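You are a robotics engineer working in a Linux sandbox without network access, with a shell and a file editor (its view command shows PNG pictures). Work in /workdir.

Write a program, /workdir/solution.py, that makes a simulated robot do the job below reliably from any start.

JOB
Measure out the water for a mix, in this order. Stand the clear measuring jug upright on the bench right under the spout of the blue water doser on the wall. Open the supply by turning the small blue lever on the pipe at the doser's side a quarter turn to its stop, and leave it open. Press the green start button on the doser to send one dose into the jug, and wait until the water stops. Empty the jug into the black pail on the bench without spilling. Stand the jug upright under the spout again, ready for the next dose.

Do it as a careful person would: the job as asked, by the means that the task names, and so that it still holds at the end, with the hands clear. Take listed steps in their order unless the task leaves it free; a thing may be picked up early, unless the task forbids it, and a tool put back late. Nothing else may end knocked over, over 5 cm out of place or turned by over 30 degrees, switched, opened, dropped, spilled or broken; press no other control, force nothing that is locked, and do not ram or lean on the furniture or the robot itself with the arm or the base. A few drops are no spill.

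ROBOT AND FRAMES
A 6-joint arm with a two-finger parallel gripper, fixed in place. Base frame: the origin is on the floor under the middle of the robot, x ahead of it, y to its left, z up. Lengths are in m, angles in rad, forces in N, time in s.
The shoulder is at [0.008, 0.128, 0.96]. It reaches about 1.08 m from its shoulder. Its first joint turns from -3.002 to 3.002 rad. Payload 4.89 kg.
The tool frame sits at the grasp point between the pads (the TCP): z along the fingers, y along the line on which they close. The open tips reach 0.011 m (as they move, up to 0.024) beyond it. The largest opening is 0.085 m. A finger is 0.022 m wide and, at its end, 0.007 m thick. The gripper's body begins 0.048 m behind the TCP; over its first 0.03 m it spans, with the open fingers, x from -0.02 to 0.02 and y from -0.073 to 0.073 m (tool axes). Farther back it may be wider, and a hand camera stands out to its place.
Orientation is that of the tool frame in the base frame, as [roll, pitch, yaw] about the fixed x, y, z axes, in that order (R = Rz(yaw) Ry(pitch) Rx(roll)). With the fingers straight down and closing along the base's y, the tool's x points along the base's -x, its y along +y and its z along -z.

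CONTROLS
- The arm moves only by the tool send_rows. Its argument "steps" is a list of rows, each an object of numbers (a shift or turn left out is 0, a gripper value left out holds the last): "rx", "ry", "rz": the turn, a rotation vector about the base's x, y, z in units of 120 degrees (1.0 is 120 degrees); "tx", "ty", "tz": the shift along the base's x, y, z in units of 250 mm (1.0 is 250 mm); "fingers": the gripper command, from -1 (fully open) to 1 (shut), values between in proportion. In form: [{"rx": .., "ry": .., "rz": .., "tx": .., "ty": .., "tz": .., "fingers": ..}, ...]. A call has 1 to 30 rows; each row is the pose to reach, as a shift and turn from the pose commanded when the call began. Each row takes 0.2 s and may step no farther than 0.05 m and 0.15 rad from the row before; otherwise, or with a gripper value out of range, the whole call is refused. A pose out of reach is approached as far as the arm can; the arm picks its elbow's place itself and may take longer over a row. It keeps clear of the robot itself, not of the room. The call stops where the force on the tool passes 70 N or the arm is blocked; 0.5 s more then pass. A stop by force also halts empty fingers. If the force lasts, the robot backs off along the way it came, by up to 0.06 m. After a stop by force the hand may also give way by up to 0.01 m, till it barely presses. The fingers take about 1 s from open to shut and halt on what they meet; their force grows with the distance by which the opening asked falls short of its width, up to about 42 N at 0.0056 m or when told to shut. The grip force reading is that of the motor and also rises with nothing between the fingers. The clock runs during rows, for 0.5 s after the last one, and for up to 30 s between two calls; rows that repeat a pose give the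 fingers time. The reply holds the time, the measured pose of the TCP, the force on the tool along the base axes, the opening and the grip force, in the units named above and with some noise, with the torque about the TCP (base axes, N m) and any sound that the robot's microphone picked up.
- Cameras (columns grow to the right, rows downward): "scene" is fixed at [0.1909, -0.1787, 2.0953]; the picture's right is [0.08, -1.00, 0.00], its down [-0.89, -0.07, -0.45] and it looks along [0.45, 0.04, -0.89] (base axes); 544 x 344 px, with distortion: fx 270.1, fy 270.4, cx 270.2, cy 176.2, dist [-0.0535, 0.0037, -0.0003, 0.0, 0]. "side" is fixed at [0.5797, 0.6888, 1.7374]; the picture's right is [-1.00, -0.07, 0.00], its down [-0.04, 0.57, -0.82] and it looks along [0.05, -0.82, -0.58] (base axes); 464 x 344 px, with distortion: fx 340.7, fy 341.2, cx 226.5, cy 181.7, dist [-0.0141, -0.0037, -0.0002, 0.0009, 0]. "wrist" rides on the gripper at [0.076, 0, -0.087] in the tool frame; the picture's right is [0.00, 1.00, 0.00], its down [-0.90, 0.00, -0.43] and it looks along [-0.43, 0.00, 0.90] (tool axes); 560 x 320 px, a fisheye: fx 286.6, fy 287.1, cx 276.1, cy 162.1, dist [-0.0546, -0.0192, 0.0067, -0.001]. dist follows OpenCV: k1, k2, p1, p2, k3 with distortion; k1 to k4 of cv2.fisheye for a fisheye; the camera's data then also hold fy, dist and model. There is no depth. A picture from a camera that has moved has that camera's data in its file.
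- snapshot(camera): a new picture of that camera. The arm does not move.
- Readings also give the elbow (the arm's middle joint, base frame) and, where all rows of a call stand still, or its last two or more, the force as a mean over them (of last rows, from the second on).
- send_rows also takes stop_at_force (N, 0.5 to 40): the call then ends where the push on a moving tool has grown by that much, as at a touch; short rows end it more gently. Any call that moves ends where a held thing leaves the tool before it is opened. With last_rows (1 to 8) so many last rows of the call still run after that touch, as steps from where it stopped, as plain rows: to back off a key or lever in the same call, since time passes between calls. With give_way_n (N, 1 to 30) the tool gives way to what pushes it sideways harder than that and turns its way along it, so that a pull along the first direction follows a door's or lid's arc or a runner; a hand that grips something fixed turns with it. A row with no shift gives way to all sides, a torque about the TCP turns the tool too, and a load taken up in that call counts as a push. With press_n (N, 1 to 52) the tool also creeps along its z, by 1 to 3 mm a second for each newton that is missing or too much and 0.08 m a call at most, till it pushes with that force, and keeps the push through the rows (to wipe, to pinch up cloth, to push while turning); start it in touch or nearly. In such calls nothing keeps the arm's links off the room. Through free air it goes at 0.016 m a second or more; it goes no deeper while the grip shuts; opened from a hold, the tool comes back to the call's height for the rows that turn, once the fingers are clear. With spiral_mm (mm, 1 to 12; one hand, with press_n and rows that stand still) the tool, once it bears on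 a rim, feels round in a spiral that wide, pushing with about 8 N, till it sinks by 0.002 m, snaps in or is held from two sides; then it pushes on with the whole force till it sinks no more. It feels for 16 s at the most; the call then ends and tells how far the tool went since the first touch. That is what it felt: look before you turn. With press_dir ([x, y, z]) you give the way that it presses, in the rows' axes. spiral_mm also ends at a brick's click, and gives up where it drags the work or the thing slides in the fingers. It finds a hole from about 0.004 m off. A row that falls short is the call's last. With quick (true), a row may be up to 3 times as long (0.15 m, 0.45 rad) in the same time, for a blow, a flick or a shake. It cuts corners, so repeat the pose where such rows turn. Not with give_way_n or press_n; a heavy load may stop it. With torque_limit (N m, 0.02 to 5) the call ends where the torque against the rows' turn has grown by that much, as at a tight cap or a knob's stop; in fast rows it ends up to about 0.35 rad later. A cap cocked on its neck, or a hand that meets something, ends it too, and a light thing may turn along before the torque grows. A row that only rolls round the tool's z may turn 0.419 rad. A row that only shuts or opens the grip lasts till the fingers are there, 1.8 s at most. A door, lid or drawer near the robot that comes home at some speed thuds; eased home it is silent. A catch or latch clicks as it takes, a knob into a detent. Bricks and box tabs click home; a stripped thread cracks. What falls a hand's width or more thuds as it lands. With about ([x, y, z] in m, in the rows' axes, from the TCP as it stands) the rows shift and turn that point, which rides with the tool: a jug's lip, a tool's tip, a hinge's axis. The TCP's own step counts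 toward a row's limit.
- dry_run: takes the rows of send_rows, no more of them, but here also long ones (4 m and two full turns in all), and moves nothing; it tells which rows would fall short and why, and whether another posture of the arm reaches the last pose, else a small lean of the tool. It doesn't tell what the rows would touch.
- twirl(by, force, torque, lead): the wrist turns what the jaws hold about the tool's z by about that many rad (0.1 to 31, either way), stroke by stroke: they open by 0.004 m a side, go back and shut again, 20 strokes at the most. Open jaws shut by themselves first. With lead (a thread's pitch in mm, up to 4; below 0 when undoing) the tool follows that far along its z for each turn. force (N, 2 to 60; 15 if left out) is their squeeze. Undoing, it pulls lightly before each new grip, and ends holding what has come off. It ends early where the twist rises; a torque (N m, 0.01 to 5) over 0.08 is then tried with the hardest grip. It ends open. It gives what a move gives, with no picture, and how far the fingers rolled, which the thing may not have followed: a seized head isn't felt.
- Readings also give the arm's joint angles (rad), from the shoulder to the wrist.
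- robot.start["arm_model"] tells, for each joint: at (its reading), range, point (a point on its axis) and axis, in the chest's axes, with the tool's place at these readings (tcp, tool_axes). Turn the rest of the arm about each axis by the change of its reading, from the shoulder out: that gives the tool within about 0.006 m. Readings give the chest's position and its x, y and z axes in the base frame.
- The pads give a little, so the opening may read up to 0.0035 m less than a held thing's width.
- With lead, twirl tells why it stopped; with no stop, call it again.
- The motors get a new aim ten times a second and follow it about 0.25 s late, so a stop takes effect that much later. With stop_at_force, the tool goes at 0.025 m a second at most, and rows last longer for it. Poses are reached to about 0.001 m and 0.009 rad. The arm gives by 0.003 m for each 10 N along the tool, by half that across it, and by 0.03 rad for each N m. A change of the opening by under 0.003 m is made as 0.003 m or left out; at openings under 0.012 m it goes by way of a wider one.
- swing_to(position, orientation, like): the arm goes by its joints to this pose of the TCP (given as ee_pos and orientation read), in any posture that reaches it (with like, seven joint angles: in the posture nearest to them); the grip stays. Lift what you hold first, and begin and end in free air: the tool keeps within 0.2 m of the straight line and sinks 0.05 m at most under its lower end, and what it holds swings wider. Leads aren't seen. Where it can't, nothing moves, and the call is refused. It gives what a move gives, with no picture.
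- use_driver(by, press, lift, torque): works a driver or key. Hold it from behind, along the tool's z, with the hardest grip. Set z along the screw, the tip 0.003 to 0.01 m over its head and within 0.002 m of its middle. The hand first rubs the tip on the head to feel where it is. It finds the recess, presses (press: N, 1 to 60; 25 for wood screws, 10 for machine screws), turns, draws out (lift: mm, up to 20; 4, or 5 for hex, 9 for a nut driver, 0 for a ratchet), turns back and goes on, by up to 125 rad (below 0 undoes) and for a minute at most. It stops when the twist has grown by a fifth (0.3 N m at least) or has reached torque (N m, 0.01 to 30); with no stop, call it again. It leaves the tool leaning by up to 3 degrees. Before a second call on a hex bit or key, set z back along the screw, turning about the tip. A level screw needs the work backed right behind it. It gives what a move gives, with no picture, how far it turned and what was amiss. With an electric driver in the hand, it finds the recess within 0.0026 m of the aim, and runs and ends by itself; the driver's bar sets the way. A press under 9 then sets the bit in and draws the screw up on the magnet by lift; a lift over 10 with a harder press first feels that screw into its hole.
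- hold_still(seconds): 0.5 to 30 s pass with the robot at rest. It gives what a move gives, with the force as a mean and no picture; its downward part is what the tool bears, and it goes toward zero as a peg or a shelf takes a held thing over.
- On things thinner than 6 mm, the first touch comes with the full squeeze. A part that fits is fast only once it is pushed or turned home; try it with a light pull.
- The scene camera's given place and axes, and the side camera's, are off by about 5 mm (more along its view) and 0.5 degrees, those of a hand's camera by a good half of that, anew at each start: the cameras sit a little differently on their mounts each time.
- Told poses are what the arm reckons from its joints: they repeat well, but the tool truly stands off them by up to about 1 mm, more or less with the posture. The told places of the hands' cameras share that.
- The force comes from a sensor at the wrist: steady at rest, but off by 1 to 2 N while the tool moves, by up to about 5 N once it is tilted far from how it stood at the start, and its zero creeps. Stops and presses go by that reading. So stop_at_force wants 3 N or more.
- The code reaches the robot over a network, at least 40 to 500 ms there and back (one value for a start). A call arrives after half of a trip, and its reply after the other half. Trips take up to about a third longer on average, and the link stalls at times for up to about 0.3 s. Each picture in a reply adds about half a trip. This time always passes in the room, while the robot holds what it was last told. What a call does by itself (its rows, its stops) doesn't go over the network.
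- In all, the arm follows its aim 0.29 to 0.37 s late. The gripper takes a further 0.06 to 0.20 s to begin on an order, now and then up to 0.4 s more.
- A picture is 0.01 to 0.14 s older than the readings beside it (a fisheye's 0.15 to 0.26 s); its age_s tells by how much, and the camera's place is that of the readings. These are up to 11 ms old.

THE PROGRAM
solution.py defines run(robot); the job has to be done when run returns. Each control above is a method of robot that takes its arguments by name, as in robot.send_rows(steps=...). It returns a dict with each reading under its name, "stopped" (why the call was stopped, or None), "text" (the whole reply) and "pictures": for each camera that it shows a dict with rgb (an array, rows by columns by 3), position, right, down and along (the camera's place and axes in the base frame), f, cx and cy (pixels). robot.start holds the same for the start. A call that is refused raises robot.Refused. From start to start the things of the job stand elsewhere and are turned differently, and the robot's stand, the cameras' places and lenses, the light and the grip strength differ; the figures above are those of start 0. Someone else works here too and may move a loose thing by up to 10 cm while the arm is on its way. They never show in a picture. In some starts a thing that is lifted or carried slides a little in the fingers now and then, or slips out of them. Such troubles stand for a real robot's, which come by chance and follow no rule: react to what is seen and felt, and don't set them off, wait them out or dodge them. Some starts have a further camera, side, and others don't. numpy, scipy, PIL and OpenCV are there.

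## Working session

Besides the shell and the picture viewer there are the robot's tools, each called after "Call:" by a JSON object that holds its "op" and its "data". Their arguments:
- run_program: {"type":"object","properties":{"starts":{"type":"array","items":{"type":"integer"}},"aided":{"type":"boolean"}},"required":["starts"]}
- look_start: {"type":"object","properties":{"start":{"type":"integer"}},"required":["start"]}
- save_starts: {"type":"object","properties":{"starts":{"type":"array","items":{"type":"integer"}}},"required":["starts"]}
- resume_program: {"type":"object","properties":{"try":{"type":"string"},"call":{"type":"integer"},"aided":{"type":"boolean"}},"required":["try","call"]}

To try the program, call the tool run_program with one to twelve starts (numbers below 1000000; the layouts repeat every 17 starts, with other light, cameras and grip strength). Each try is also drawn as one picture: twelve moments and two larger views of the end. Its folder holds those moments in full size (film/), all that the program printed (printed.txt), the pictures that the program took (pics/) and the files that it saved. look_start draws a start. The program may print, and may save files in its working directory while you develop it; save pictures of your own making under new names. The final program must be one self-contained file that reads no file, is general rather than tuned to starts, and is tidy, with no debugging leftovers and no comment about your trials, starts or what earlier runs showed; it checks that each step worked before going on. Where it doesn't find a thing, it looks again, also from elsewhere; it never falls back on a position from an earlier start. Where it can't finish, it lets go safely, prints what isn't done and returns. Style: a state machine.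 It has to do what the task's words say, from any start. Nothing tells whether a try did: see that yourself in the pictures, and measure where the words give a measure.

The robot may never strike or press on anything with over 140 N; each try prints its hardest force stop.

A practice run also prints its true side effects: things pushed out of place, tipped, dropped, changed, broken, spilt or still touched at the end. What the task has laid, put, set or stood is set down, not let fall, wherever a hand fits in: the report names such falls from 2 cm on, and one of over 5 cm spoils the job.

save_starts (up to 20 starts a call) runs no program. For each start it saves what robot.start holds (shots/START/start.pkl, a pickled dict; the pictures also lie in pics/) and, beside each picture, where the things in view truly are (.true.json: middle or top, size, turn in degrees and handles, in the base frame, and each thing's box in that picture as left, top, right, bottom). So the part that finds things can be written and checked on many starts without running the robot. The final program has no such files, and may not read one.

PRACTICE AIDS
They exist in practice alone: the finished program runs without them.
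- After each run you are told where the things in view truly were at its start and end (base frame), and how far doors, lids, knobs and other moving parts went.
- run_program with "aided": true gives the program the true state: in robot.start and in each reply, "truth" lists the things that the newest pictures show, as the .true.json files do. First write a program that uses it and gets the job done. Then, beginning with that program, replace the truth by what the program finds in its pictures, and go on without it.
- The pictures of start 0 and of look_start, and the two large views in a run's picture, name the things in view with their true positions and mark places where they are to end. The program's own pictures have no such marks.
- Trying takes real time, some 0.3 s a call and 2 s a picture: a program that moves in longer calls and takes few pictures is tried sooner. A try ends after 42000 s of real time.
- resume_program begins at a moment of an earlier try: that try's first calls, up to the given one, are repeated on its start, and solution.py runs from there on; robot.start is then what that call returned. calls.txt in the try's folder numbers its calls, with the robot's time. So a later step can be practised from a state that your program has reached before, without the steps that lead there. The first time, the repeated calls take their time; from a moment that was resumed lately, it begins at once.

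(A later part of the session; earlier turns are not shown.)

View /workdir/v/m.png

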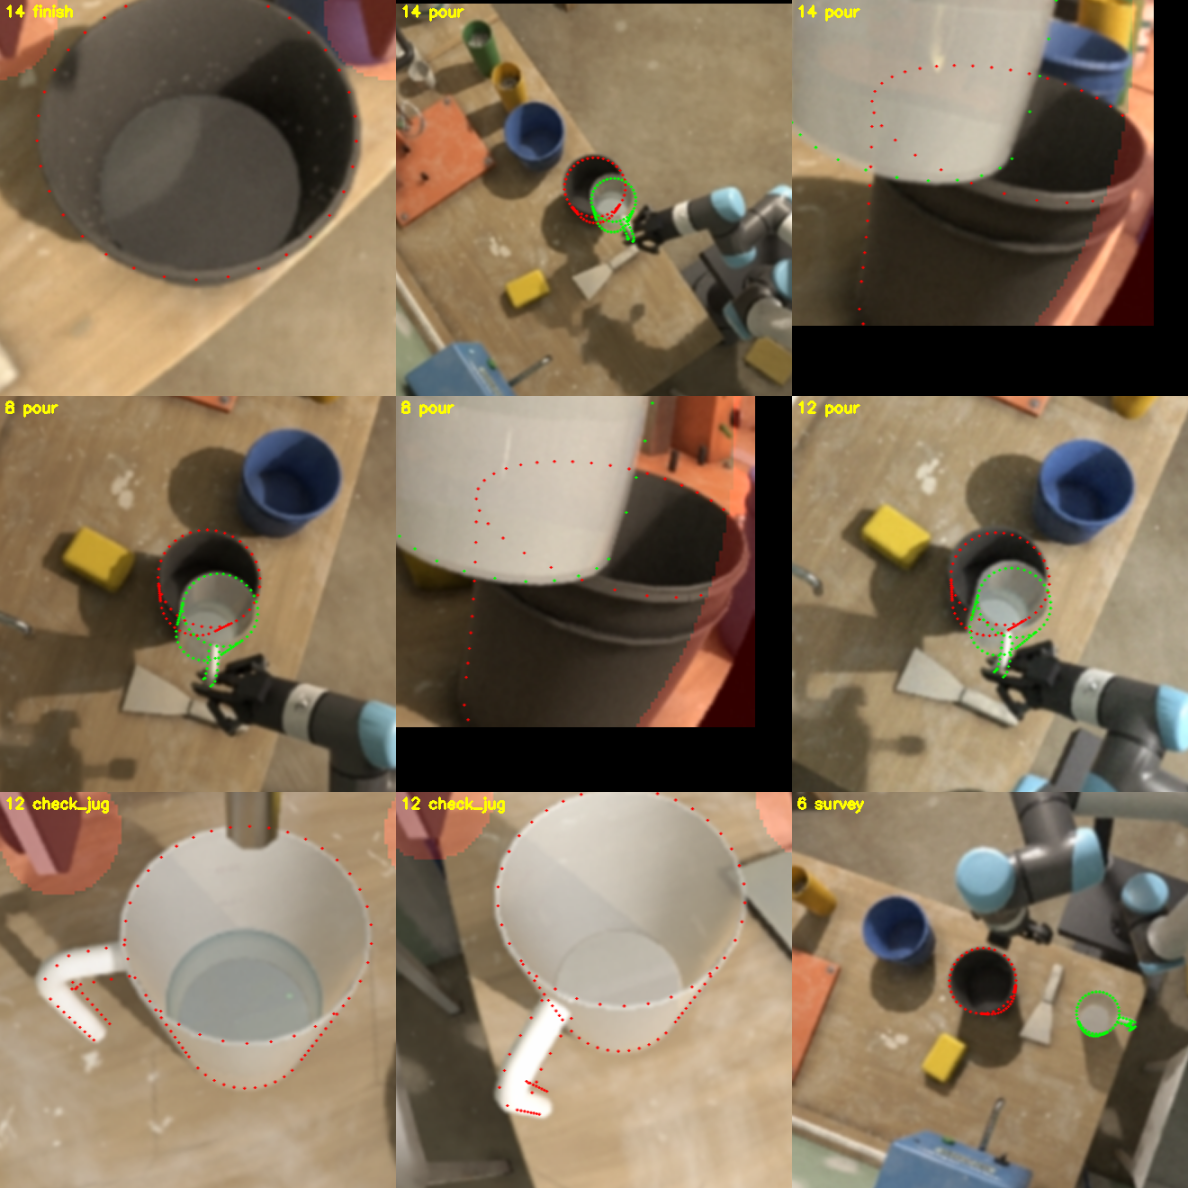

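```bash
cd /workdir/dev && cat build.sh && cat p1_geom.py && cat p2_arm.py
```

```text
#!/bin/bash
# build.sh aided|dev|final
cd /workdir/dev
case $1 in
 aided) cat p1_geom.py p2_arm.py p3_plan.py p4_aided.py p5_job.py logger.py > ../solution.py;;
 dev) cat p1_geom.py p2_arm.py p3_plan.py p4_eyes.py p5_job.py logger.py > ../solution.py;;
 final) cat p1_geom.py p2_arm.py p3_plan.py p4_eyes.py p5_job.py > ../solution.py;;
esac
python3 -m py_compile ../solution.py; rm -rf ../__pycache__
"""Measure out one dose of water with a jug and empty it into the black pail.

The job is a state machine (class Job). It is helped by an arm that checks its
clearance (Arm, Room, Planner) and by model-based vision (Picture and the finders).

Poses are 4 x 4 matrices in the base frame. The jug's frame sits in the middle of its
foot, with x toward the handle. The doser's frame sits on the bench under the spout,
with x into the wall. A grip is the pose of the tool in the jug's frame.
"""
from collections import namedtuple
from itertools import product

import cv2
import numpy as np
from numpy.linalg import inv, norm
from scipy.optimize import least_squares, minimize
from scipy.spatial.transform import Rotation, Slerp

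deg = np.radians
UP = np.array([0.0, 0.0, 1.0])

# The hand, in the tool frame.
OPEN, SHUT = 0.085, 0.0
TIP_REACH, FINGER_HALF_WIDTH, SHUT_HALF_THICKNESS = 0.024, 0.011, 0.014
CAMERA_PLACE, CAMERA_LEAN = np.array([0.076, 0.0, -0.087]), np.arctan2(0.43, 0.90)

# The doser's parts, in its frame.
BUTTON, BUTTON_RADIUS, BUTTON_HEIGHT = np.array([0.104, -0.06, 0.34]), 0.014, 0.003
DISPLAY, DISPLAY_HALF = np.array([0.11, 0.0, 0.42]), np.array([0, 0.0606, 0.0185])
LAMP, LAMP_RADIUS = np.array([0.109, -0.10, 0.42]), 0.0046
LEVER_PIVOT = np.array([0.167, 0.23, 0.36])
LEVER_LENGTH, LEVER_HALF_WIDTH = 0.063, 0.0085
FITTINGS = np.array([  # boxes, as lower and upper corner
    [[0.235, -3.0, -1.0], [1.0, 3.0, 2.0]],         # wall
    [[0.11, -0.13, 0.28], [0.25, 0.13, 0.48]],      # housing
    [[0.09, 0.04, 0.32], [0.11, 0.08, 0.36]],       # dial
    [[-0.01, -0.01, 0.235], [0.15, 0.01, 0.275]],   # spout arm
    [[-0.01, -0.01, 0.195], [0.01, 0.01, 0.25]],    # spout nozzle
    [[0.165, 0.13, 0.345], [0.24, 0.34, 0.425]]])   # valve and pipe
BENCH_X, BENCH_Y = (-0.47, 0.18), (-0.70, 0.26)
CLUTTER_HEIGHT = 0.025

# The robot's own mast, as a box in the base frame.
MAST = np.array([[[-0.15, -0.31, 1.50], [0.08, -0.07, 1.66]]])

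# The vessels: radius at the foot and at the rim, and height.
Vessel = namedtuple("Vessel", "foot rim height")
JUG, PAIL = Vessel(0.045, 0.0548, 0.14), Vessel(0.068, 0.087, 0.13)
HANDLE = np.array([[0.058, 0, 0.12], [0.084, 0, 0.119], [0.099, 0, 0.104], [0.095, 0, 0.025]])
HANDLE_RADIUS = 0.0075


class Trouble(Exception):
    """A step cannot be carried out."""


class Slipped(Trouble):
    """The jug has left the fingers."""


# ---------------------------------------------------------------- geometry

def wrap(angle):
    return (angle + np.pi) % (2 * np.pi) - np.pi


def heading(angle):
    return np.stack([np.cos(angle), np.sin(angle), np.zeros_like(angle, dtype=float)], -1)


def unit(v):
    return v / (norm(v, axis=-1, keepdims=True) + 1e-12)


def dot(a, b):
    return np.sum(a * b, -1)


def frame(place=(0, 0, 0), order="z", angles=0.0):
    pose = np.eye(4)
    pose[:3, :3], pose[:3, 3] = Rotation.from_euler(order, angles).as_matrix(), place
    return pose


def upright(place, yaw):
    return frame(place, "z", yaw)


def facing(place, azimuth, dip, roll=0.0):
    """A tool pose with the fingers along the azimuth, dipped below the horizon."""
    return frame(place, "ZYZ", [azimuth, dip + np.pi / 2, roll])


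def place_of(pose):
    return pose[..., :3, 3]


def yaw_of(pose):
    return np.arctan2(pose[1, 0], pose[0, 0])


def apply(poses, points):
    """Points of a frame, or of each of several frames, in the base frame."""
    return np.atleast_2d(points) @ np.swapaxes(poses[..., :3, :3], -1, -2) + poses[..., None, :3, 3]


def shifted(pose, by):
    return frame(by) @ pose


def backed(pose, distance):
    return pose @ frame([0, 0, -distance])


def viewpoint(target, distance, azimuth, dip, roll=0.0):
    """The tool pose from which the wrist camera looks straight at the target."""
    camera = backed(facing(target, azimuth, dip, roll), distance)
    return camera @ inv(frame(CAMERA_PLACE, "y", -CAMERA_LEAN))


def spread(corners, count):
    """Points at even distances along a line with these corners."""
    knots = np.r_[0, np.cumsum(norm(np.diff(corners, axis=0), axis=1))]
    return np.stack([np.interp(np.linspace(0, knots[-1], count), knots, c) for c in corners.T], -1)


def circle(vessel, share, count):
    """Points round a vessel at this share of its height."""
    ring = heading(np.linspace(0, 2 * np.pi, count, endpoint=False))
    return ring * np.interp(share, [0, 1], vessel[:2]) + share * vessel.height * UP


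def pacing(stops, step, swing):
    """How many rows it takes to get to each stop, at this shift and turn a row."""
    turns = Rotation.from_matrix(stops[:, :3, :3])
    rows = np.maximum(norm(np.diff(place_of(stops), axis=0), axis=1) / step,
                      (turns[1:] * turns[:-1].inv()).magnitude() / swing)
    return np.r_[0, np.cumsum(rows + 1e-6)]


def sample(stops, knots, at):
    """Poses between the stops."""
    poses = np.tile(np.eye(4), (len(at), 1, 1))
    turns = Slerp(knots, Rotation.from_matrix(stops[:, :3, :3]))
    poses[:, :3, :3] = turns(np.clip(at, 0, knots[-1])).as_matrix()
    poses[:, :3, 3] = np.stack([np.interp(at, knots, c) for c in place_of(stops).T], -1)
    return poses


def trace(stops):
    """Poses close together along a path."""
    stops = np.array([stops[0], *stops])
    knots = pacing(stops, 0.015, 0.08)
    return sample(stops, knots, np.linspace(0, knots[-1], int(knots[-1]) + 2))


def box_distance(points, boxes):
    beyond = np.maximum(boxes[:, 0] - points[..., None, :], points[..., None, :] - boxes[:, 1])
    return norm(np.maximum(beyond, 0), axis=-1).min(-1)


JUG_SURFACE = np.vstack([circle(JUG, s, 16) for s in np.linspace(0, 1, 6)] + [spread(HANDLE, 10)])

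# A way to hold the jug: the tool's pose in the jug's frame, and the opening on the way in.
Grip = namedtuple("Grip", "pose gap")


def top_grip(dip, azimuth=180):
    """The pads on the two flanks of the handle. It holds the empty jug by friction."""
    return Grip(backed(facing([0.098, 0, 0.087], deg(azimuth), deg(dip)), 0.005), 0.055)


def side_grip(dip, azimuth):
    """One finger between handle and wall, so that a full jug cannot swivel."""
    return Grip(backed(facing([0.097, 0, 0.068], deg(azimuth), deg(dip)), 0.005), 0.036)


# ---------------------------------------------------------------- arm and room

HAND_BALLS = 17


class Arm:
    """Moves the tool along paths of poses, and knows where that puts the links."""

    def __init__(self, robot):
        self.robot, self.reply, self.gap = robot, robot.start, OPEN
        model, chest = robot.start["arm_model"], np.array(robot.start["chest position"])
        point, axis = np.array(model["point"]), np.array(model["axis"])
        self.base = chest + point[0]
        self.upper = norm(np.cross(point[3] - point[1], axis[1]))
        self.fore = norm(np.cross(point[4] - point[3], axis[1]))
        self.sideways = (point[[1, 3, 5]] - point[0]) @ axis[1]
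        self.knuckle = abs((point[6] - point[5]) @ axis[5])
        self.hand = abs((model["tcp"] - point[5]) @ axis[6])
        self.limits = np.array(model["range"])[[0, 1, 3, 4, 5, 6]]

    @property
    def pose(self):
        return frame(self.reply["ee_pos"], "xyz", self.reply["orientation"])

    def posture(self, poses):
        """Joint angles and link ends for tool poses, with the elbow up."""
        x, y, z, place = np.moveaxis(poses[:, :3], -1, 0)
        wrist = place - self.hand * z
        away = wrist - self.base
        radius = np.maximum(np.hypot(away[:, 0], away[:, 1]), self.sideways[2])
        pan = np.arctan2(away[:, 1], away[:, 0]) - np.arcsin(self.sideways[2] / radius)
        out, side = heading(pan), heading(pan + np.pi / 2)
        link = unit(np.cross(z, side))
        knuckle = wrist - self.knuckle * link
        r, h = dot(knuckle - self.base, out), knuckle[:, 2] - self.base[2]
        a, b = self.upper, self.fore
        bend = np.arccos(np.clip((r * r + h * h - a * a - b * b) / (2 * a * b), -1, 1))
        lift = np.arctan2(r, h) - np.arctan2(b * np.sin(bend), a + b * np.cos(bend))
        pitch = lift + bend + np.arctan2(link[:, 2], dot(link, out))
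        twist = np.arctan2(dot(link, y), -dot(link, x))
        angles = np.stack([pan, lift, bend, pitch, np.arccos(dot(z, side)), twist], -1)
        elbow = self.base + a * (np.sin(lift)[:, None] * out + np.cos(lift)[:, None] * UP)
        chain = [self.base + self.sideways[0] * side, elbow + self.sideways[0] * side,
                 elbow + self.sideways[1] * side,
                 knuckle + (self.sideways[1] - self.sideways[2]) * side, knuckle, wrist]
        return angles, np.stack(chain, 1)

    def leeway(self, poses):
        """The least angle left to a joint's limit or to a singular posture."""
        q = self.posture(poses)[0]
        return min((q - self.limits[:, 0]).min(), (self.limits[:, 1] - q).min(),
                   q[:, 2].min() - 0.25, q[:, 4].min() - 0.25, np.pi - 0.25 - q[:, 4].max())

    def balls(self, poses, gap):
        """Centres and radii of balls that cover the hand and the links."""
        half, tip = gap / 2, TIP_REACH - 0.013 * (gap / OPEN) ** 2
        hand = [[0, 0, -z, 0.043] for z in (0.09, 0.115, 0.15, 0.19, 0.23, 0.26)]
        hand += [[0.078, 0, -0.094, 0.024], [0.05, 0, -0.12, 0.025], [-0.04, 0, -0.12, 0.025]]
        for s in (-1, 1):
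            hand += [[0, s * (half + 0.004), tip - 0.007, 0.015], [0, s * (half + 0.007), tip - 0.028, 0.017],
                     [0, s * (half + 0.016), tip - 0.052, 0.022], [0, s * (0.04 + half / 4), -0.056, 0.029]]
        hand = np.array(hand)
        centres, radii = [apply(poses, hand[:, :3])], [hand[:, 3]]
        chain = self.posture(poses)[1]
        for i, shares, radius in ((0, np.linspace(0.25, 1, 6), 0.06), (1, (0.5, 1.2), 0.062),
                                  (2, np.linspace(0, 1, 9), 0.046), (3, (-0.1, 0.4, 1), 0.048),
                                  (4, (-0.15, 0.5), 0.046)):
            shares = np.array(shares)[None, :, None]
            centres.append(chain[:, i, None] * (1 - shares) + chain[:, i + 1, None] * shares)
            radii.append(np.full(shares.size, radius))
        return np.concatenate(centres, 1), np.concatenate(radii)

    def body_distance(self, poses, points):
        """From points that ride on the tool to the robot's column and upper arm."""
        shoulder, elbow = np.moveaxis(self.posture(poses)[1][:, None, :2], 2, 0)
        gaps = []
        for a, b, radius in ((self.base - UP, self.base, 0.085), (shoulder, elbow, 0.07)):
            share = np.clip(dot(points - a, b - a) / dot(b - a, b - a), 0, 1)
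            gaps.append(norm(points - a - share[..., None] * (b - a), axis=-1) - radius)
        return np.min(gaps, 0)

    def bearing(self, place):
        """The azimuth at which the wrist is untwisted at this place."""
        return self.posture(facing(place, 0, np.pi / 2)[None])[0][0, 0]

    def send(self, poses, **options):
        """One call of rows. Returns why it ended early, or None."""
        here = self.pose
        turns = Rotation.from_matrix(poses[:, :3, :3] @ here[:3, :3].T).as_rotvec() / deg(120)
        shifts = (place_of(poses) - place_of(here)) / 0.25
        rows = [dict(zip(("rx", "ry", "rz", "tx", "ty", "tz", "fingers"),
                         map(float, (*turn, *shift, 1 - 2 * self.gap / OPEN))))
                for turn, shift in zip(turns, shifts)]
        try:
            self.reply = self.robot.send_rows(steps=rows, **options)
        except self.robot.Refused as refusal:
            raise Trouble(f"a move was refused: {refusal}") from None
        fell_short = pacing(np.array([self.pose, poses[-1]]), 0.02, 0.08)[-1] > 1
        return self.reply["stopped"] or ("the arm fell short" if fell_short else None)

    def glide(self, stops, step=0.036, swing=0.11, **options):
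        """Go through the stops, easing in and out. Returns why it ended early, or None."""
        stops = np.array([self.pose, *stops])
        knots = pacing(stops, step, swing)
        ends = np.linspace(0, knots[-1], int(knots[-1] // 27) + 2)
        for begin, end in zip(ends, ends[1:]):
            count = np.arange(1, int(np.ceil(end - begin)) + 4)
            pace = np.cumsum(np.minimum(np.minimum(count, count[::-1]), 4))
            ended = self.send(sample(stops, knots, begin + (end - begin) * pace / pace[-1]), **options)
            if ended:
                return ended
        return None

    def set_gap(self, gap):
        self.gap = gap
        self.send(self.pose[None])

    def rest(self, seconds):
        """Stand still. Returns the mean force on the tool."""
        self.reply = self.robot.hold_still(seconds=seconds)
        return np.array(self.reply["mean force"])


class Room:
    """What has been found of the workplace, and how far points keep from it."""

    def __init__(self):
        self.doser = None  # its frame
        self.jug = None    # its frame, while it stands on the bench
        self.pail = None   # its frame

    def at(self, offset):
        """A point of the doser's frame in the base frame."""
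        return apply(self.doser, offset)[0]

    def local(self, points):
        return (points - place_of(self.doser)) @ self.doser[:3, :3]

    def distance(self, points, bench=True, jug=True):
        """From each point to the nearest known thing."""
        gaps = [box_distance(points, MAST)]
        if self.doser is not None:
            local = self.local(points)
            gaps.append(box_distance(local, FITTINGS))
            if bench:
                gaps.append(np.maximum(local[..., 2] - CLUTTER_HEIGHT, BENCH_X[0] - local[..., 0]))
        for pose, vessel in ((self.pail, PAIL), (self.jug if jug else None, JUG)):
            if pose is not None:
                d = points - place_of(pose)
                wall = np.interp(d[..., 2], [0, vessel.height], vessel[:2])
                gaps.append(np.hypot(np.maximum(np.hypot(d[..., 0], d[..., 1]) - wall, 0),
                                     np.maximum(d[..., 2] - vessel.height, 0)))
        if jug and self.jug is not None:
            handle = apply(self.jug, spread(HANDLE, 12))
            gaps.append(norm(points[..., None, :] - handle, axis=-1).min(-1) - HANDLE_RADIUS)
        return np.min(gaps, 0)
```

```bash
cd /workdir/dev && cat p3_plan.py && cat p4_aided.py
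```

```text
MARGIN, LEAST_MARGIN, LEEWAY = 0.022, 0.003, 0.04
CARRY_HEIGHT = 0.03
REACH = 0.1  # how far before its work the hand lines up


class Planner:
    """Chooses paths that the arm can follow and that keep clear of the room."""

    def __init__(self, arm, room):
        self.arm, self.room = arm, room

    def clearance(self, stops, gap, grip=None, jug=True):
        """The least distance to the room along a path; negative if it can't be followed."""
        poses = trace(stops)
        if self.arm.leeway(poses) < LEEWAY:
            return -1.0
        centres, radii = self.arm.balls(poses, gap)
        least = min((self.room.distance(centres, jug=jug and grip is None) - radii).min(),
                    (self.arm.body_distance(poses, centres[:, :HAND_BALLS]) - radii[:HAND_BALLS]).min())
        if grip is not None:
            points = apply(poses @ inv(grip.pose), JUG_SURFACE)
            least = min(least, self.room.distance(points, bench=False, jug=False).min(),
                        self.arm.body_distance(poses, points).min())
        return least

    def first_clear(self, ways, gap, grip=None):
        """The first way with room to spare, else the clearest one, else None."""
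        ends = min(self.clearance([ways[0][i]], gap, grip) for i in (0, -1))
        best, most = None, min(LEAST_MARGIN, self.clearance(ways[0][:1], gap, grip) - 0.002)
        for way in ways:
            room = self.clearance(way, gap, grip)
            if room > max(most, -0.5):
                best, most = way, room
                if room >= min(MARGIN, ends - 0.002):
                    break
        return best

    def free_way(self, goal, gap):
        """A way for the empty hand."""
        start = self.arm.pose
        top = max(start[2, 3], goal[2, 3])
        ways = [[start, goal]]
        ways += [[start, *(shifted(p, (top + extra - p[2, 3]) * UP) for p in (start, goal)), goal]
                 for extra in (0.0, 0.06)]
        if self.room.doser is not None:
            for back, height in ((0.12, 0.28), (0.2, 0.33), (0.27, 0.42)):
                hubs = []
                for pose in (start, goal):
                    x, y, z = self.room.local(place_of(pose))
                    hub = self.room.at([min(x, -back), y, max(z, height)])
                    hubs.append(shifted(pose, hub - place_of(pose)))
                middle = self.room.at([-back, 0, height + 0.03])
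                ways.append([start, *hubs, goal])
                ways += [[start, hubs[0], facing(middle, self.arm.bearing(middle), deg(dip)), hubs[1], goal]
                         for dip in (85, 60)]
        return self.first_clear(ways, gap)

    def carry_way(self, grip, goal):
        """A way that takes the jug, upright, to the goal."""
        held = self.arm.pose @ inv(grip.pose)
        start, end = place_of(held), place_of(goal)
        low, high = start[2], self.room.at([0, 0, PAIL.height + 0.04])[2]
        spots = [start, end] + [self.room.at([x, y, 0]) for x, y in product(
            (-0.11, -0.18, -0.26, -0.34), (0.16, 0.08, 0.0, -0.1, -0.2))]
        options = []
        for laps, spot in product((0, -1, 1), spots):
            yaws = yaw_of(held), yaw_of(held) + wrap(yaw_of(goal) - yaw_of(held)) + 2 * np.pi * laps
            if abs(yaws[1] - yaws[0]) < 1.7 * np.pi:
                first, last = np.r_[start, yaws[0]], np.r_[end, yaws[1]]
                options.append([first, last])
                options.append([first, np.r_[spot[:2], low, yaws[0]], np.r_[spot[:2], end[2], yaws[1]], last])
                options.append([first, np.r_[spot[:2], low, yaws[0]], np.r_[spot[:2], high, yaws[0]],
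                                np.r_[spot[:2], high, yaws[1]], np.r_[end[:2], high, yaws[1]], last])
                options.append([first, np.r_[start[:2], high, yaws[0]], np.r_[spot[:2], high, yaws[0]],
                                np.r_[spot[:2], high, yaws[1]], np.r_[spot[:2], end[2], yaws[1]], last])
        options = {np.round(o, 4).tobytes(): np.array(o) for o in options}.values()
        options = sorted(options, key=lambda o: norm(np.diff(o, axis=0) * [1, 1, 3, 0.1], axis=1).sum())
        ways = [[upright(p[:3], p[3]) @ grip.pose for a, b in zip(o, o[1:])
                 for p in np.linspace(a, b, int(abs(b[3] - a[3]) / 0.15) + 2)] for o in options]
        return self.first_clear(ways, self.arm.reply["finger_gap"], grip)

    def pour_path(self, grip, azimuth):
        """Tool poses that tip the jug toward the azimuth, the lip sinking over the pail."""
        poses = []
        for tilt in range(0, 106, 5):
            over = np.interp(tilt, [0, 30, 60, 90], [0.165, 0.125, 0.06, 0.025])
            short = np.interp(tilt, [0, 60, 100], [0.05, 0.02, 0.005])
            lip = place_of(self.room.pail) + (PAIL.height + over) * UP - short * heading(azimuth)
            tipped = frame(lip, "ZY", [azimuth + np.pi, -deg(tilt)])
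            poses.append(tipped @ frame([JUG.rim, 0, -JUG.height]) @ grip.pose)
        return np.array(poses)

    def pour_paths(self, grip):
        """The ways to pour, the easiest first."""
        now = yaw_of(self.arm.pose @ inv(grip.pose)) + np.pi
        rated = []
        for azimuth in deg(np.arange(-180, 180, 6)):
            path = self.pour_path(grip, azimuth)
            if self.clearance(path, self.arm.reply["finger_gap"], grip) > MARGIN / 2:
                rated.append((0.12 * abs(wrap(azimuth - now)) - min(self.arm.leeway(path), 0.4), path))
        return [path for _, path in sorted(rated, key=lambda pair: pair[0])]

    def grasp_room(self, pose, grip):
        """The clearance of the hand as it comes to this pose and lifts."""
        return self.clearance([backed(pose, REACH), pose, shifted(pose, CARRY_HEIGHT * UP)], grip.gap, jug=False)

    def grasp(self, grips):
        """The first grip that the hand can get to, and the tool's pose for it."""
        best, most = None, 0.0
        for grip in grips:
            for skew in (0, -0.07, 0.07, -0.14, 0.14):
                bar = frame(HANDLE[2])
                pose = self.room.jug @ bar @ frame(angles=skew) @ inv(bar) @ grip.pose
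                room = self.grasp_room(pose, grip)
                if room > -1:
                    break
            if room > most:
                best, most = (Grip(inv(self.room.jug) @ pose, grip.gap), pose), room + 0.003
                if room > MARGIN / 2:
                    break
        return best


class Eyes:
    def __init__(self, robot, arm, room):
        self.robot, self.arm, self.room = robot, arm, room
    def look(self, camera="wrist"):
        import sys
        self.robot.tag = sys._getframe(1).f_code.co_name
        self.truth = self.robot.snapshot(camera=camera)["truth"]
        return self.truth
    def thing(self, name):
        return max([t for t in self.truth if t["name"] == name], key=lambda t: t.get("centre", [0, 0])[1], default=None)
    def spot_doser(self, picture):
        return upright(self.thing("doser stand")["top"], 0)
    def fit_doser(self, pictures):
        return self.spot_doser(None)
    def find_jug(self, pictures, near=None):
        t = self.thing("measuring jug")
        if t is None or t["tilt"] > 5: return None
        yaw = deg(t["yaw"]); c = np.array(t["centre"]) - 0.0272 * heading(yaw)
        return upright([*c[:2], 0.86], yaw)
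    def find_pail(self, pictures, near=None):
        t = self.thing("mixing pail")
        return upright([*t["centre"][:2], 0.86], 0) if t else None
    def lever_angle(self, picture):
        return deg(self.thing("doser stop valve")["now"])
    def display(self, picture):
        return self.arm.reply["time"]
    def differs(self, a, b):
        return abs(a - b) > 5
```

```bash
cd /workdir/dev && cat p5_job.py
```

```text
# ---------------------------------------------------------------- the job

UNDER_SPOUT = 0.012       # how far the jug may stand from the spout's line
DOSE_WEIGHT = 1.5         # the least weight that counts as a dose, in N
HANDLE_YAW = deg(80)      # where the handle is left pointing, from the doser's x
SIDE_GRIPS = [side_grip(dip, azimuth) for azimuth, dip in product((-110, 110), (40, 50))]
ALL_GRIPS = [top_grip(90), top_grip(70), *SIDE_GRIPS, top_grip(55), top_grip(90, 0), top_grip(70, 0)]
MOST_STEPS, MOST_SETBACKS = 80, 12


class Job:
    """Each state is a method that does one step, checks it and returns the next state."""

    def __init__(self, robot):
        self.robot, self.arm, self.room = robot, Arm(robot), Room()
        self.planner, self.eyes = Planner(self.arm, self.room), Eyes(robot, self.arm, self.room)
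        self.grip = None
        self.supply_open = self.pressed = self.dosed = self.emptied = self.finished = False
        self.blank_display = None
        self.presses = 0

    def run(self):
        state, setbacks = self.find_doser, 0
        for _ in range(MOST_STEPS):
            try:
                print(f"{self.arm.reply['time']:6.1f} s  {state.__name__}")
                state = state()
            except Trouble as trouble:
                print(f"          {trouble}")
                setbacks += 1
                state = self.recover
            if state is None or setbacks > MOST_SETBACKS:
                break
        if not self.finished:
            self.give_up()

    # -- moves

    def go(self, stops, **options):
        ended = self.arm.glide(stops, **options)
        self.check_hold()
        if ended:
            raise Trouble(f"a move ended early: {ended}")

    def check_hold(self):
        if self.grip is not None and self.arm.reply["finger_gap"] < HANDLE_RADIUS:
            self.grip = None
            raise Slipped("the jug has slipped out of the fingers")

    def travel(self, goals, gap):
        """Take the empty hand to the first of these poses that it can get to."""
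        widest = max(gap, self.arm.gap)
        for goal in goals:
            way = self.planner.clearance([goal], gap) > LEAST_MARGIN and self.planner.free_way(goal, widest)
            if way:
                self.arm.gap = gap
                return self.go(way[1:])
        raise Trouble("there is no clear way for the hand")

    def carry(self, way):
        full = self.dosed and not self.emptied
        self.go(way[1:], step=0.016 if full else 0.022, swing=0.07 if full else 0.1)

    def look_at(self, target, views, gap=OPEN):
        """A wrist picture from the first possible view: distance, azimuth, dip and roll."""
        wall = yaw_of(self.room.doser)
        self.travel([viewpoint(target, distance, wall + deg(azimuth), *deg(lean))
                     for distance, azimuth, *lean in views], gap)
        return self.eyes.look()

    # -- finding things

    def find_doser(self):
        lookout = self.arm.base + [0.40, -0.08, 0.38]
        if self.arm.pose[2, 2] < -0.9:
            self.travel([facing(lookout, 0, deg(80))], OPEN)
        for azimuth, dip in product((0, -35, 35), (38, 25)):
            self.travel([facing(lookout, deg(azimuth), deg(dip))], OPEN)
            picture = self.eyes.look()
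            self.room.doser = self.eyes.spot_doser(picture)
            if self.room.doser is not None:
                return self.measure_doser
        raise Trouble("the doser is not in sight")

    def measure_doser(self):
        panel = self.room.at((DISPLAY + BUTTON * [1, 0, 1]) / 2)
        pictures = [self.look_at(panel, [(0.28, azimuth, dip, roll), (0.3, azimuth / 2, dip, 0)])
                    for azimuth, dip, roll in ((-25, 5, 40), (0, 5, 0), (15, 25, -40))]
        self.room.doser = self.eyes.fit_doser(pictures)
        if self.room.doser is None:
            raise Trouble("the doser's pictures do not agree")
        return self.survey

    def survey(self):
        """Look over the bench for the pail and the jug."""
        self.room.jug = pail = None
        for x, y, azimuth in ((-0.2, -0.06, 0), (-0.2, 0.08, -30), (-0.22, -0.3, -30), (-0.05, 0, -15)):
            picture = self.look_at(self.room.at([x, y, 0]), [(0.58, azimuth, dip) for dip in (70, 55, 45)])
            self.eyes.look("scene")
            pail = self.eyes.find_pail([picture]) if pail is None else pail
            self.room.pail = self.room.pail if pail is None else pail
            self.room.jug = self.eyes.find_jug([picture]) if self.room.jug is None else self.room.jug
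            if self.room.jug is not None and pail is not None:
                return self.check_jug
        raise Trouble("the jug or the pail is not in sight")

    def check_jug(self):
        """Take a close look at the jug, and choose the next step."""
        views = [(0.26, azimuth, dip) for dip in (65, 50, 35) for azimuth in (-20, 10, -45)]
        picture = self.look_at(place_of(self.room.jug) + 0.1 * UP, views)
        jug = self.eyes.find_jug([picture], self.room.jug)
        if jug is None:
            return self.survey
        moved, self.room.jug = norm(place_of(jug) - place_of(self.room.jug)), jug
        if moved > 0.04:
            return self.check_jug
        if self.dosed and not self.emptied:
            return self.lift_full_jug
        if norm(self.room.local(place_of(jug))[:2]) > UNDER_SPOUT:
            return self.take_empty_jug
        if self.emptied:
            return self.finish
        return self.dose if self.supply_open else self.open_supply

    # -- handling the jug

    def take_jug(self, grips):
        """Grip the handle and lift. Returns the weight, or None if the jug has been moved."""
        arm, room = self.arm, self.room
        for back in (REACH, REACH, 0.04, 0.0):
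            choice = self.planner.grasp(grips)
            if choice is None:
                raise Trouble("the hand cannot get at the jug's handle")
            grip, pose = choice
            grips = [grip]
            if back == REACH:
                self.travel([backed(pose, back)], grip.gap)
            elif arm.glide([backed(pose, back)], step=0.005, stop_at_force=5):
                self.go([backed(pose, REACH)], step=0.015)
                return None
            jug = self.eyes.find_jug([self.eyes.look()], room.jug)
            if jug is None or norm(apply(jug, HANDLE[2]) - apply(room.jug, HANDLE[2])) > 0.02:
                self.go([backed(pose, REACH)], step=0.015)
                room.jug = room.jug if jug is None else jug
                return None
            room.jug = jug
        unloaded = arm.rest(0.6)
        arm.set_gap(SHUT)
        if not HANDLE_RADIUS < arm.reply["finger_gap"] < 3 * HANDLE_RADIUS:
            self.let_go(grip)
            return None
        self.grip = grip
        self.eyes.look()
        self.go([shifted(pose, CARRY_HEIGHT * UP)], step=0.006)
        weight = (unloaded - arm.rest(0.8))[2]
        self.check_hold()
        self.eyes.look()
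        return weight

    def set_down(self):
        """Lower the jug where it is until the bench takes it, and let go."""
        arm, grip = self.arm, self.grip
        sink = self.room.local(place_of(arm.pose @ inv(grip.pose)))[2]
        self.eyes.look()
        touched = arm.glide([shifted(arm.pose, -(sink + 0.012) * UP)], step=0.003, stop_at_force=4)
        self.check_hold()
        if not touched:
            raise Trouble("the jug has not met the bench")
        self.let_go(grip)

    def let_go(self, grip):
        jug = self.arm.pose @ inv(grip.pose)
        self.room.jug = upright([*place_of(jug)[:2], self.room.doser[2, 3]], yaw_of(jug))
        self.grip = None
        self.arm.set_gap(grip.gap)
        self.go([backed(self.arm.pose, REACH)], step=0.015)

    def take_empty_jug(self):
        return self.check_jug if self.take_jug(ALL_GRIPS) is None else self.stand_jug

    def stand_jug(self):
        """Stand the jug under the spout or, failing that, where it can be gripped anew."""
        grip = self.grip
        for (x, y), turn in product(((0, 0), (-0.2, 0.11), (-0.14, 0.14)), (0, 20, -20, 40, -40, 60)):
            goal = self.room.doser @ upright([x, y, CARRY_HEIGHT], HANDLE_YAW + deg(turn))
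            if self.planner.grasp_room(shifted(goal, -CARRY_HEIGHT * UP) @ grip.pose, grip) > MARGIN / 2:
                way = self.planner.carry_way(grip, goal)
                if way:
                    self.carry(way)
                    self.set_down()
                    return self.check_jug
        raise Trouble("there is no clear way for the jug")

    def lift_full_jug(self):
        weight = self.take_jug(SIDE_GRIPS)
        print("weight", weight)
        if weight is None:
            return self.check_jug
        return self.pour

    def pail_moved(self):
        """Look for the pail again, and tell whether it has been moved."""
        pail = self.eyes.find_pail([self.eyes.look(), self.eyes.look("scene")], self.room.pail)
        if pail is None:
            raise Trouble("the pail is not in sight")
        moved, self.room.pail = norm(place_of(pail) - place_of(self.room.pail)) > 0.012, pail
        return moved

    def pour(self):
        arm, grip = self.arm, self.grip
        self.pail_moved()
        for path in self.planner.pour_paths(grip):
            way = self.planner.carry_way(grip, path[0] @ inv(grip.pose))
            if way:
                break
        else:
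            raise Trouble("there is no way to pour into the pail")
        self.carry(way)
        if self.pail_moved():
            return self.pour
        full = arm.rest(0.8)
        self.go(path[1:9], step=0.015, swing=0.05)
        if self.pail_moved():
            self.go(path[8::-1], step=0.015, swing=0.05)
            return self.pour
        self.go(path[9:], swing=0.02)
        arm.rest(1.5)
        self.emptied = True
        self.pail_moved()
        self.go(path[::-1], swing=0.08)
        print("poured", arm.rest(0.8) - full)
        self.pail_moved()
        return self.stand_jug

    # -- working the doser

    def lever_finger(self, angle, out=0.0):
        """The shut fingertips against the lever's flank, with the lever at this angle."""
        spoke, ahead = np.array([0, np.sin(angle), np.cos(angle)]), np.array([0, np.cos(angle), -np.sin(angle)])
        behind = LEVER_HALF_WIDTH + SHUT_HALF_THICKNESS * abs(ahead[1]) + 0.012 * abs(ahead[2])
        place = LEVER_PIVOT + 0.049 * spoke - behind * ahead + [0.003 - out, 0, 0]
        return backed(self.room.doser @ facing(place, 0, deg(15)), 0.012)

    def see_lever(self):
        picture = self.look_at(self.room.at(LEVER_PIVOT + [0, 0.02, 0.02]), [(0.22, 0, 25), (0.24, 0, 5)])
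        return self.eyes.lever_angle(picture)

    def open_supply(self):
        arm = self.arm
        angle = self.see_lever()
        start = min(angle, deg(70)) - deg(14)
        self.travel([self.lever_finger(start, REACH)], SHUT)
        if arm.glide([self.lever_finger(start)], step=0.005, stop_at_force=8):
            self.go([self.lever_finger(start, REACH)], step=0.02)
            return self.measure_doser
        for angle in np.linspace(start, deg(85), int((deg(85) - start) / deg(17)) + 2)[1:]:
            self.go([self.lever_finger(angle - deg(7)), self.lever_finger(angle)], step=0.003)
        at_stop = arm.glide([shifted(arm.pose, -0.035 * UP)], step=0.002, stop_at_force=14)
        print("lever", at_stop, self.room.local(place_of(arm.pose)) - LEVER_PIVOT, arm.reply["wrist_force"])
        clear = shifted(arm.pose, 0.025 * UP)
        self.go([clear], step=0.01)
        self.go([shifted(clear, -REACH * self.room.doser[:3, 0])], step=0.025)
        self.supply_open = self.see_lever() > deg(82) and bool(at_stop)
        if not self.supply_open:
            raise Trouble("the lever is not at its stop")
        return self.check_jug

    def see_display(self):
        return self.eyes.display(self.look_at(self.room.at(DISPLAY), [(0.26, 0, 5), (0.3, 0, 15)]))

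    def button_finger(self, depth):
        pose = self.room.doser @ facing(BUTTON + [depth, 0, 0], 0, deg(25))
        return pose @ frame([FINGER_HALF_WIDTH, 0, -TIP_REACH])

    def dose(self):
        arm = self.arm
        self.blank_display = self.see_display()
        self.travel([self.button_finger(-0.06)], SHUT)
        self.eyes.look(), self.eyes.look("scene")
        self.go([self.button_finger(-0.012)], step=0.02)
        self.pressed = True
        arm.glide([self.button_finger(0.025)], step=0.003, stop_at_force=12 + 12 * self.presses)
        print("press", arm.reply.get("heard"), arm.reply["wrist_force"])
        self.presses += 1
        self.go([self.button_finger(-0.06)], step=0.02)
        return self.await_dose

    def await_dose(self):
        shown = self.see_display()
        for _ in range(30):
            self.arm.rest(2.0)
            before, shown = shown, self.eyes.display(self.eyes.look())
            if not self.eyes.differs(before, shown):
                break
        self.dosed = self.eyes.differs(self.blank_display, shown)
        self.pressed = self.dosed
        if not self.dosed:
            raise Trouble("the doser has not started")
        return self.check_jug

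    # -- ending

    def finish(self):
        self.look_at(place_of(self.room.pail) + 0.1 * UP, [(0.3, -40, 65), (0.35, -20, 50)])
        self.finished = True
        print("Done: the dose is in the pail and the jug stands under the spout.")

    def recover(self):
        self.eyes.look(), self.eyes.look("scene")
        if self.grip is not None:
            return None
        self.arm.set_gap(0.04)
        self.go([backed(self.arm.pose, REACH)], step=0.015)
        return self.survey

    def give_up(self):
        print("not done")


def run(robot):
    Job(robot).run()
```

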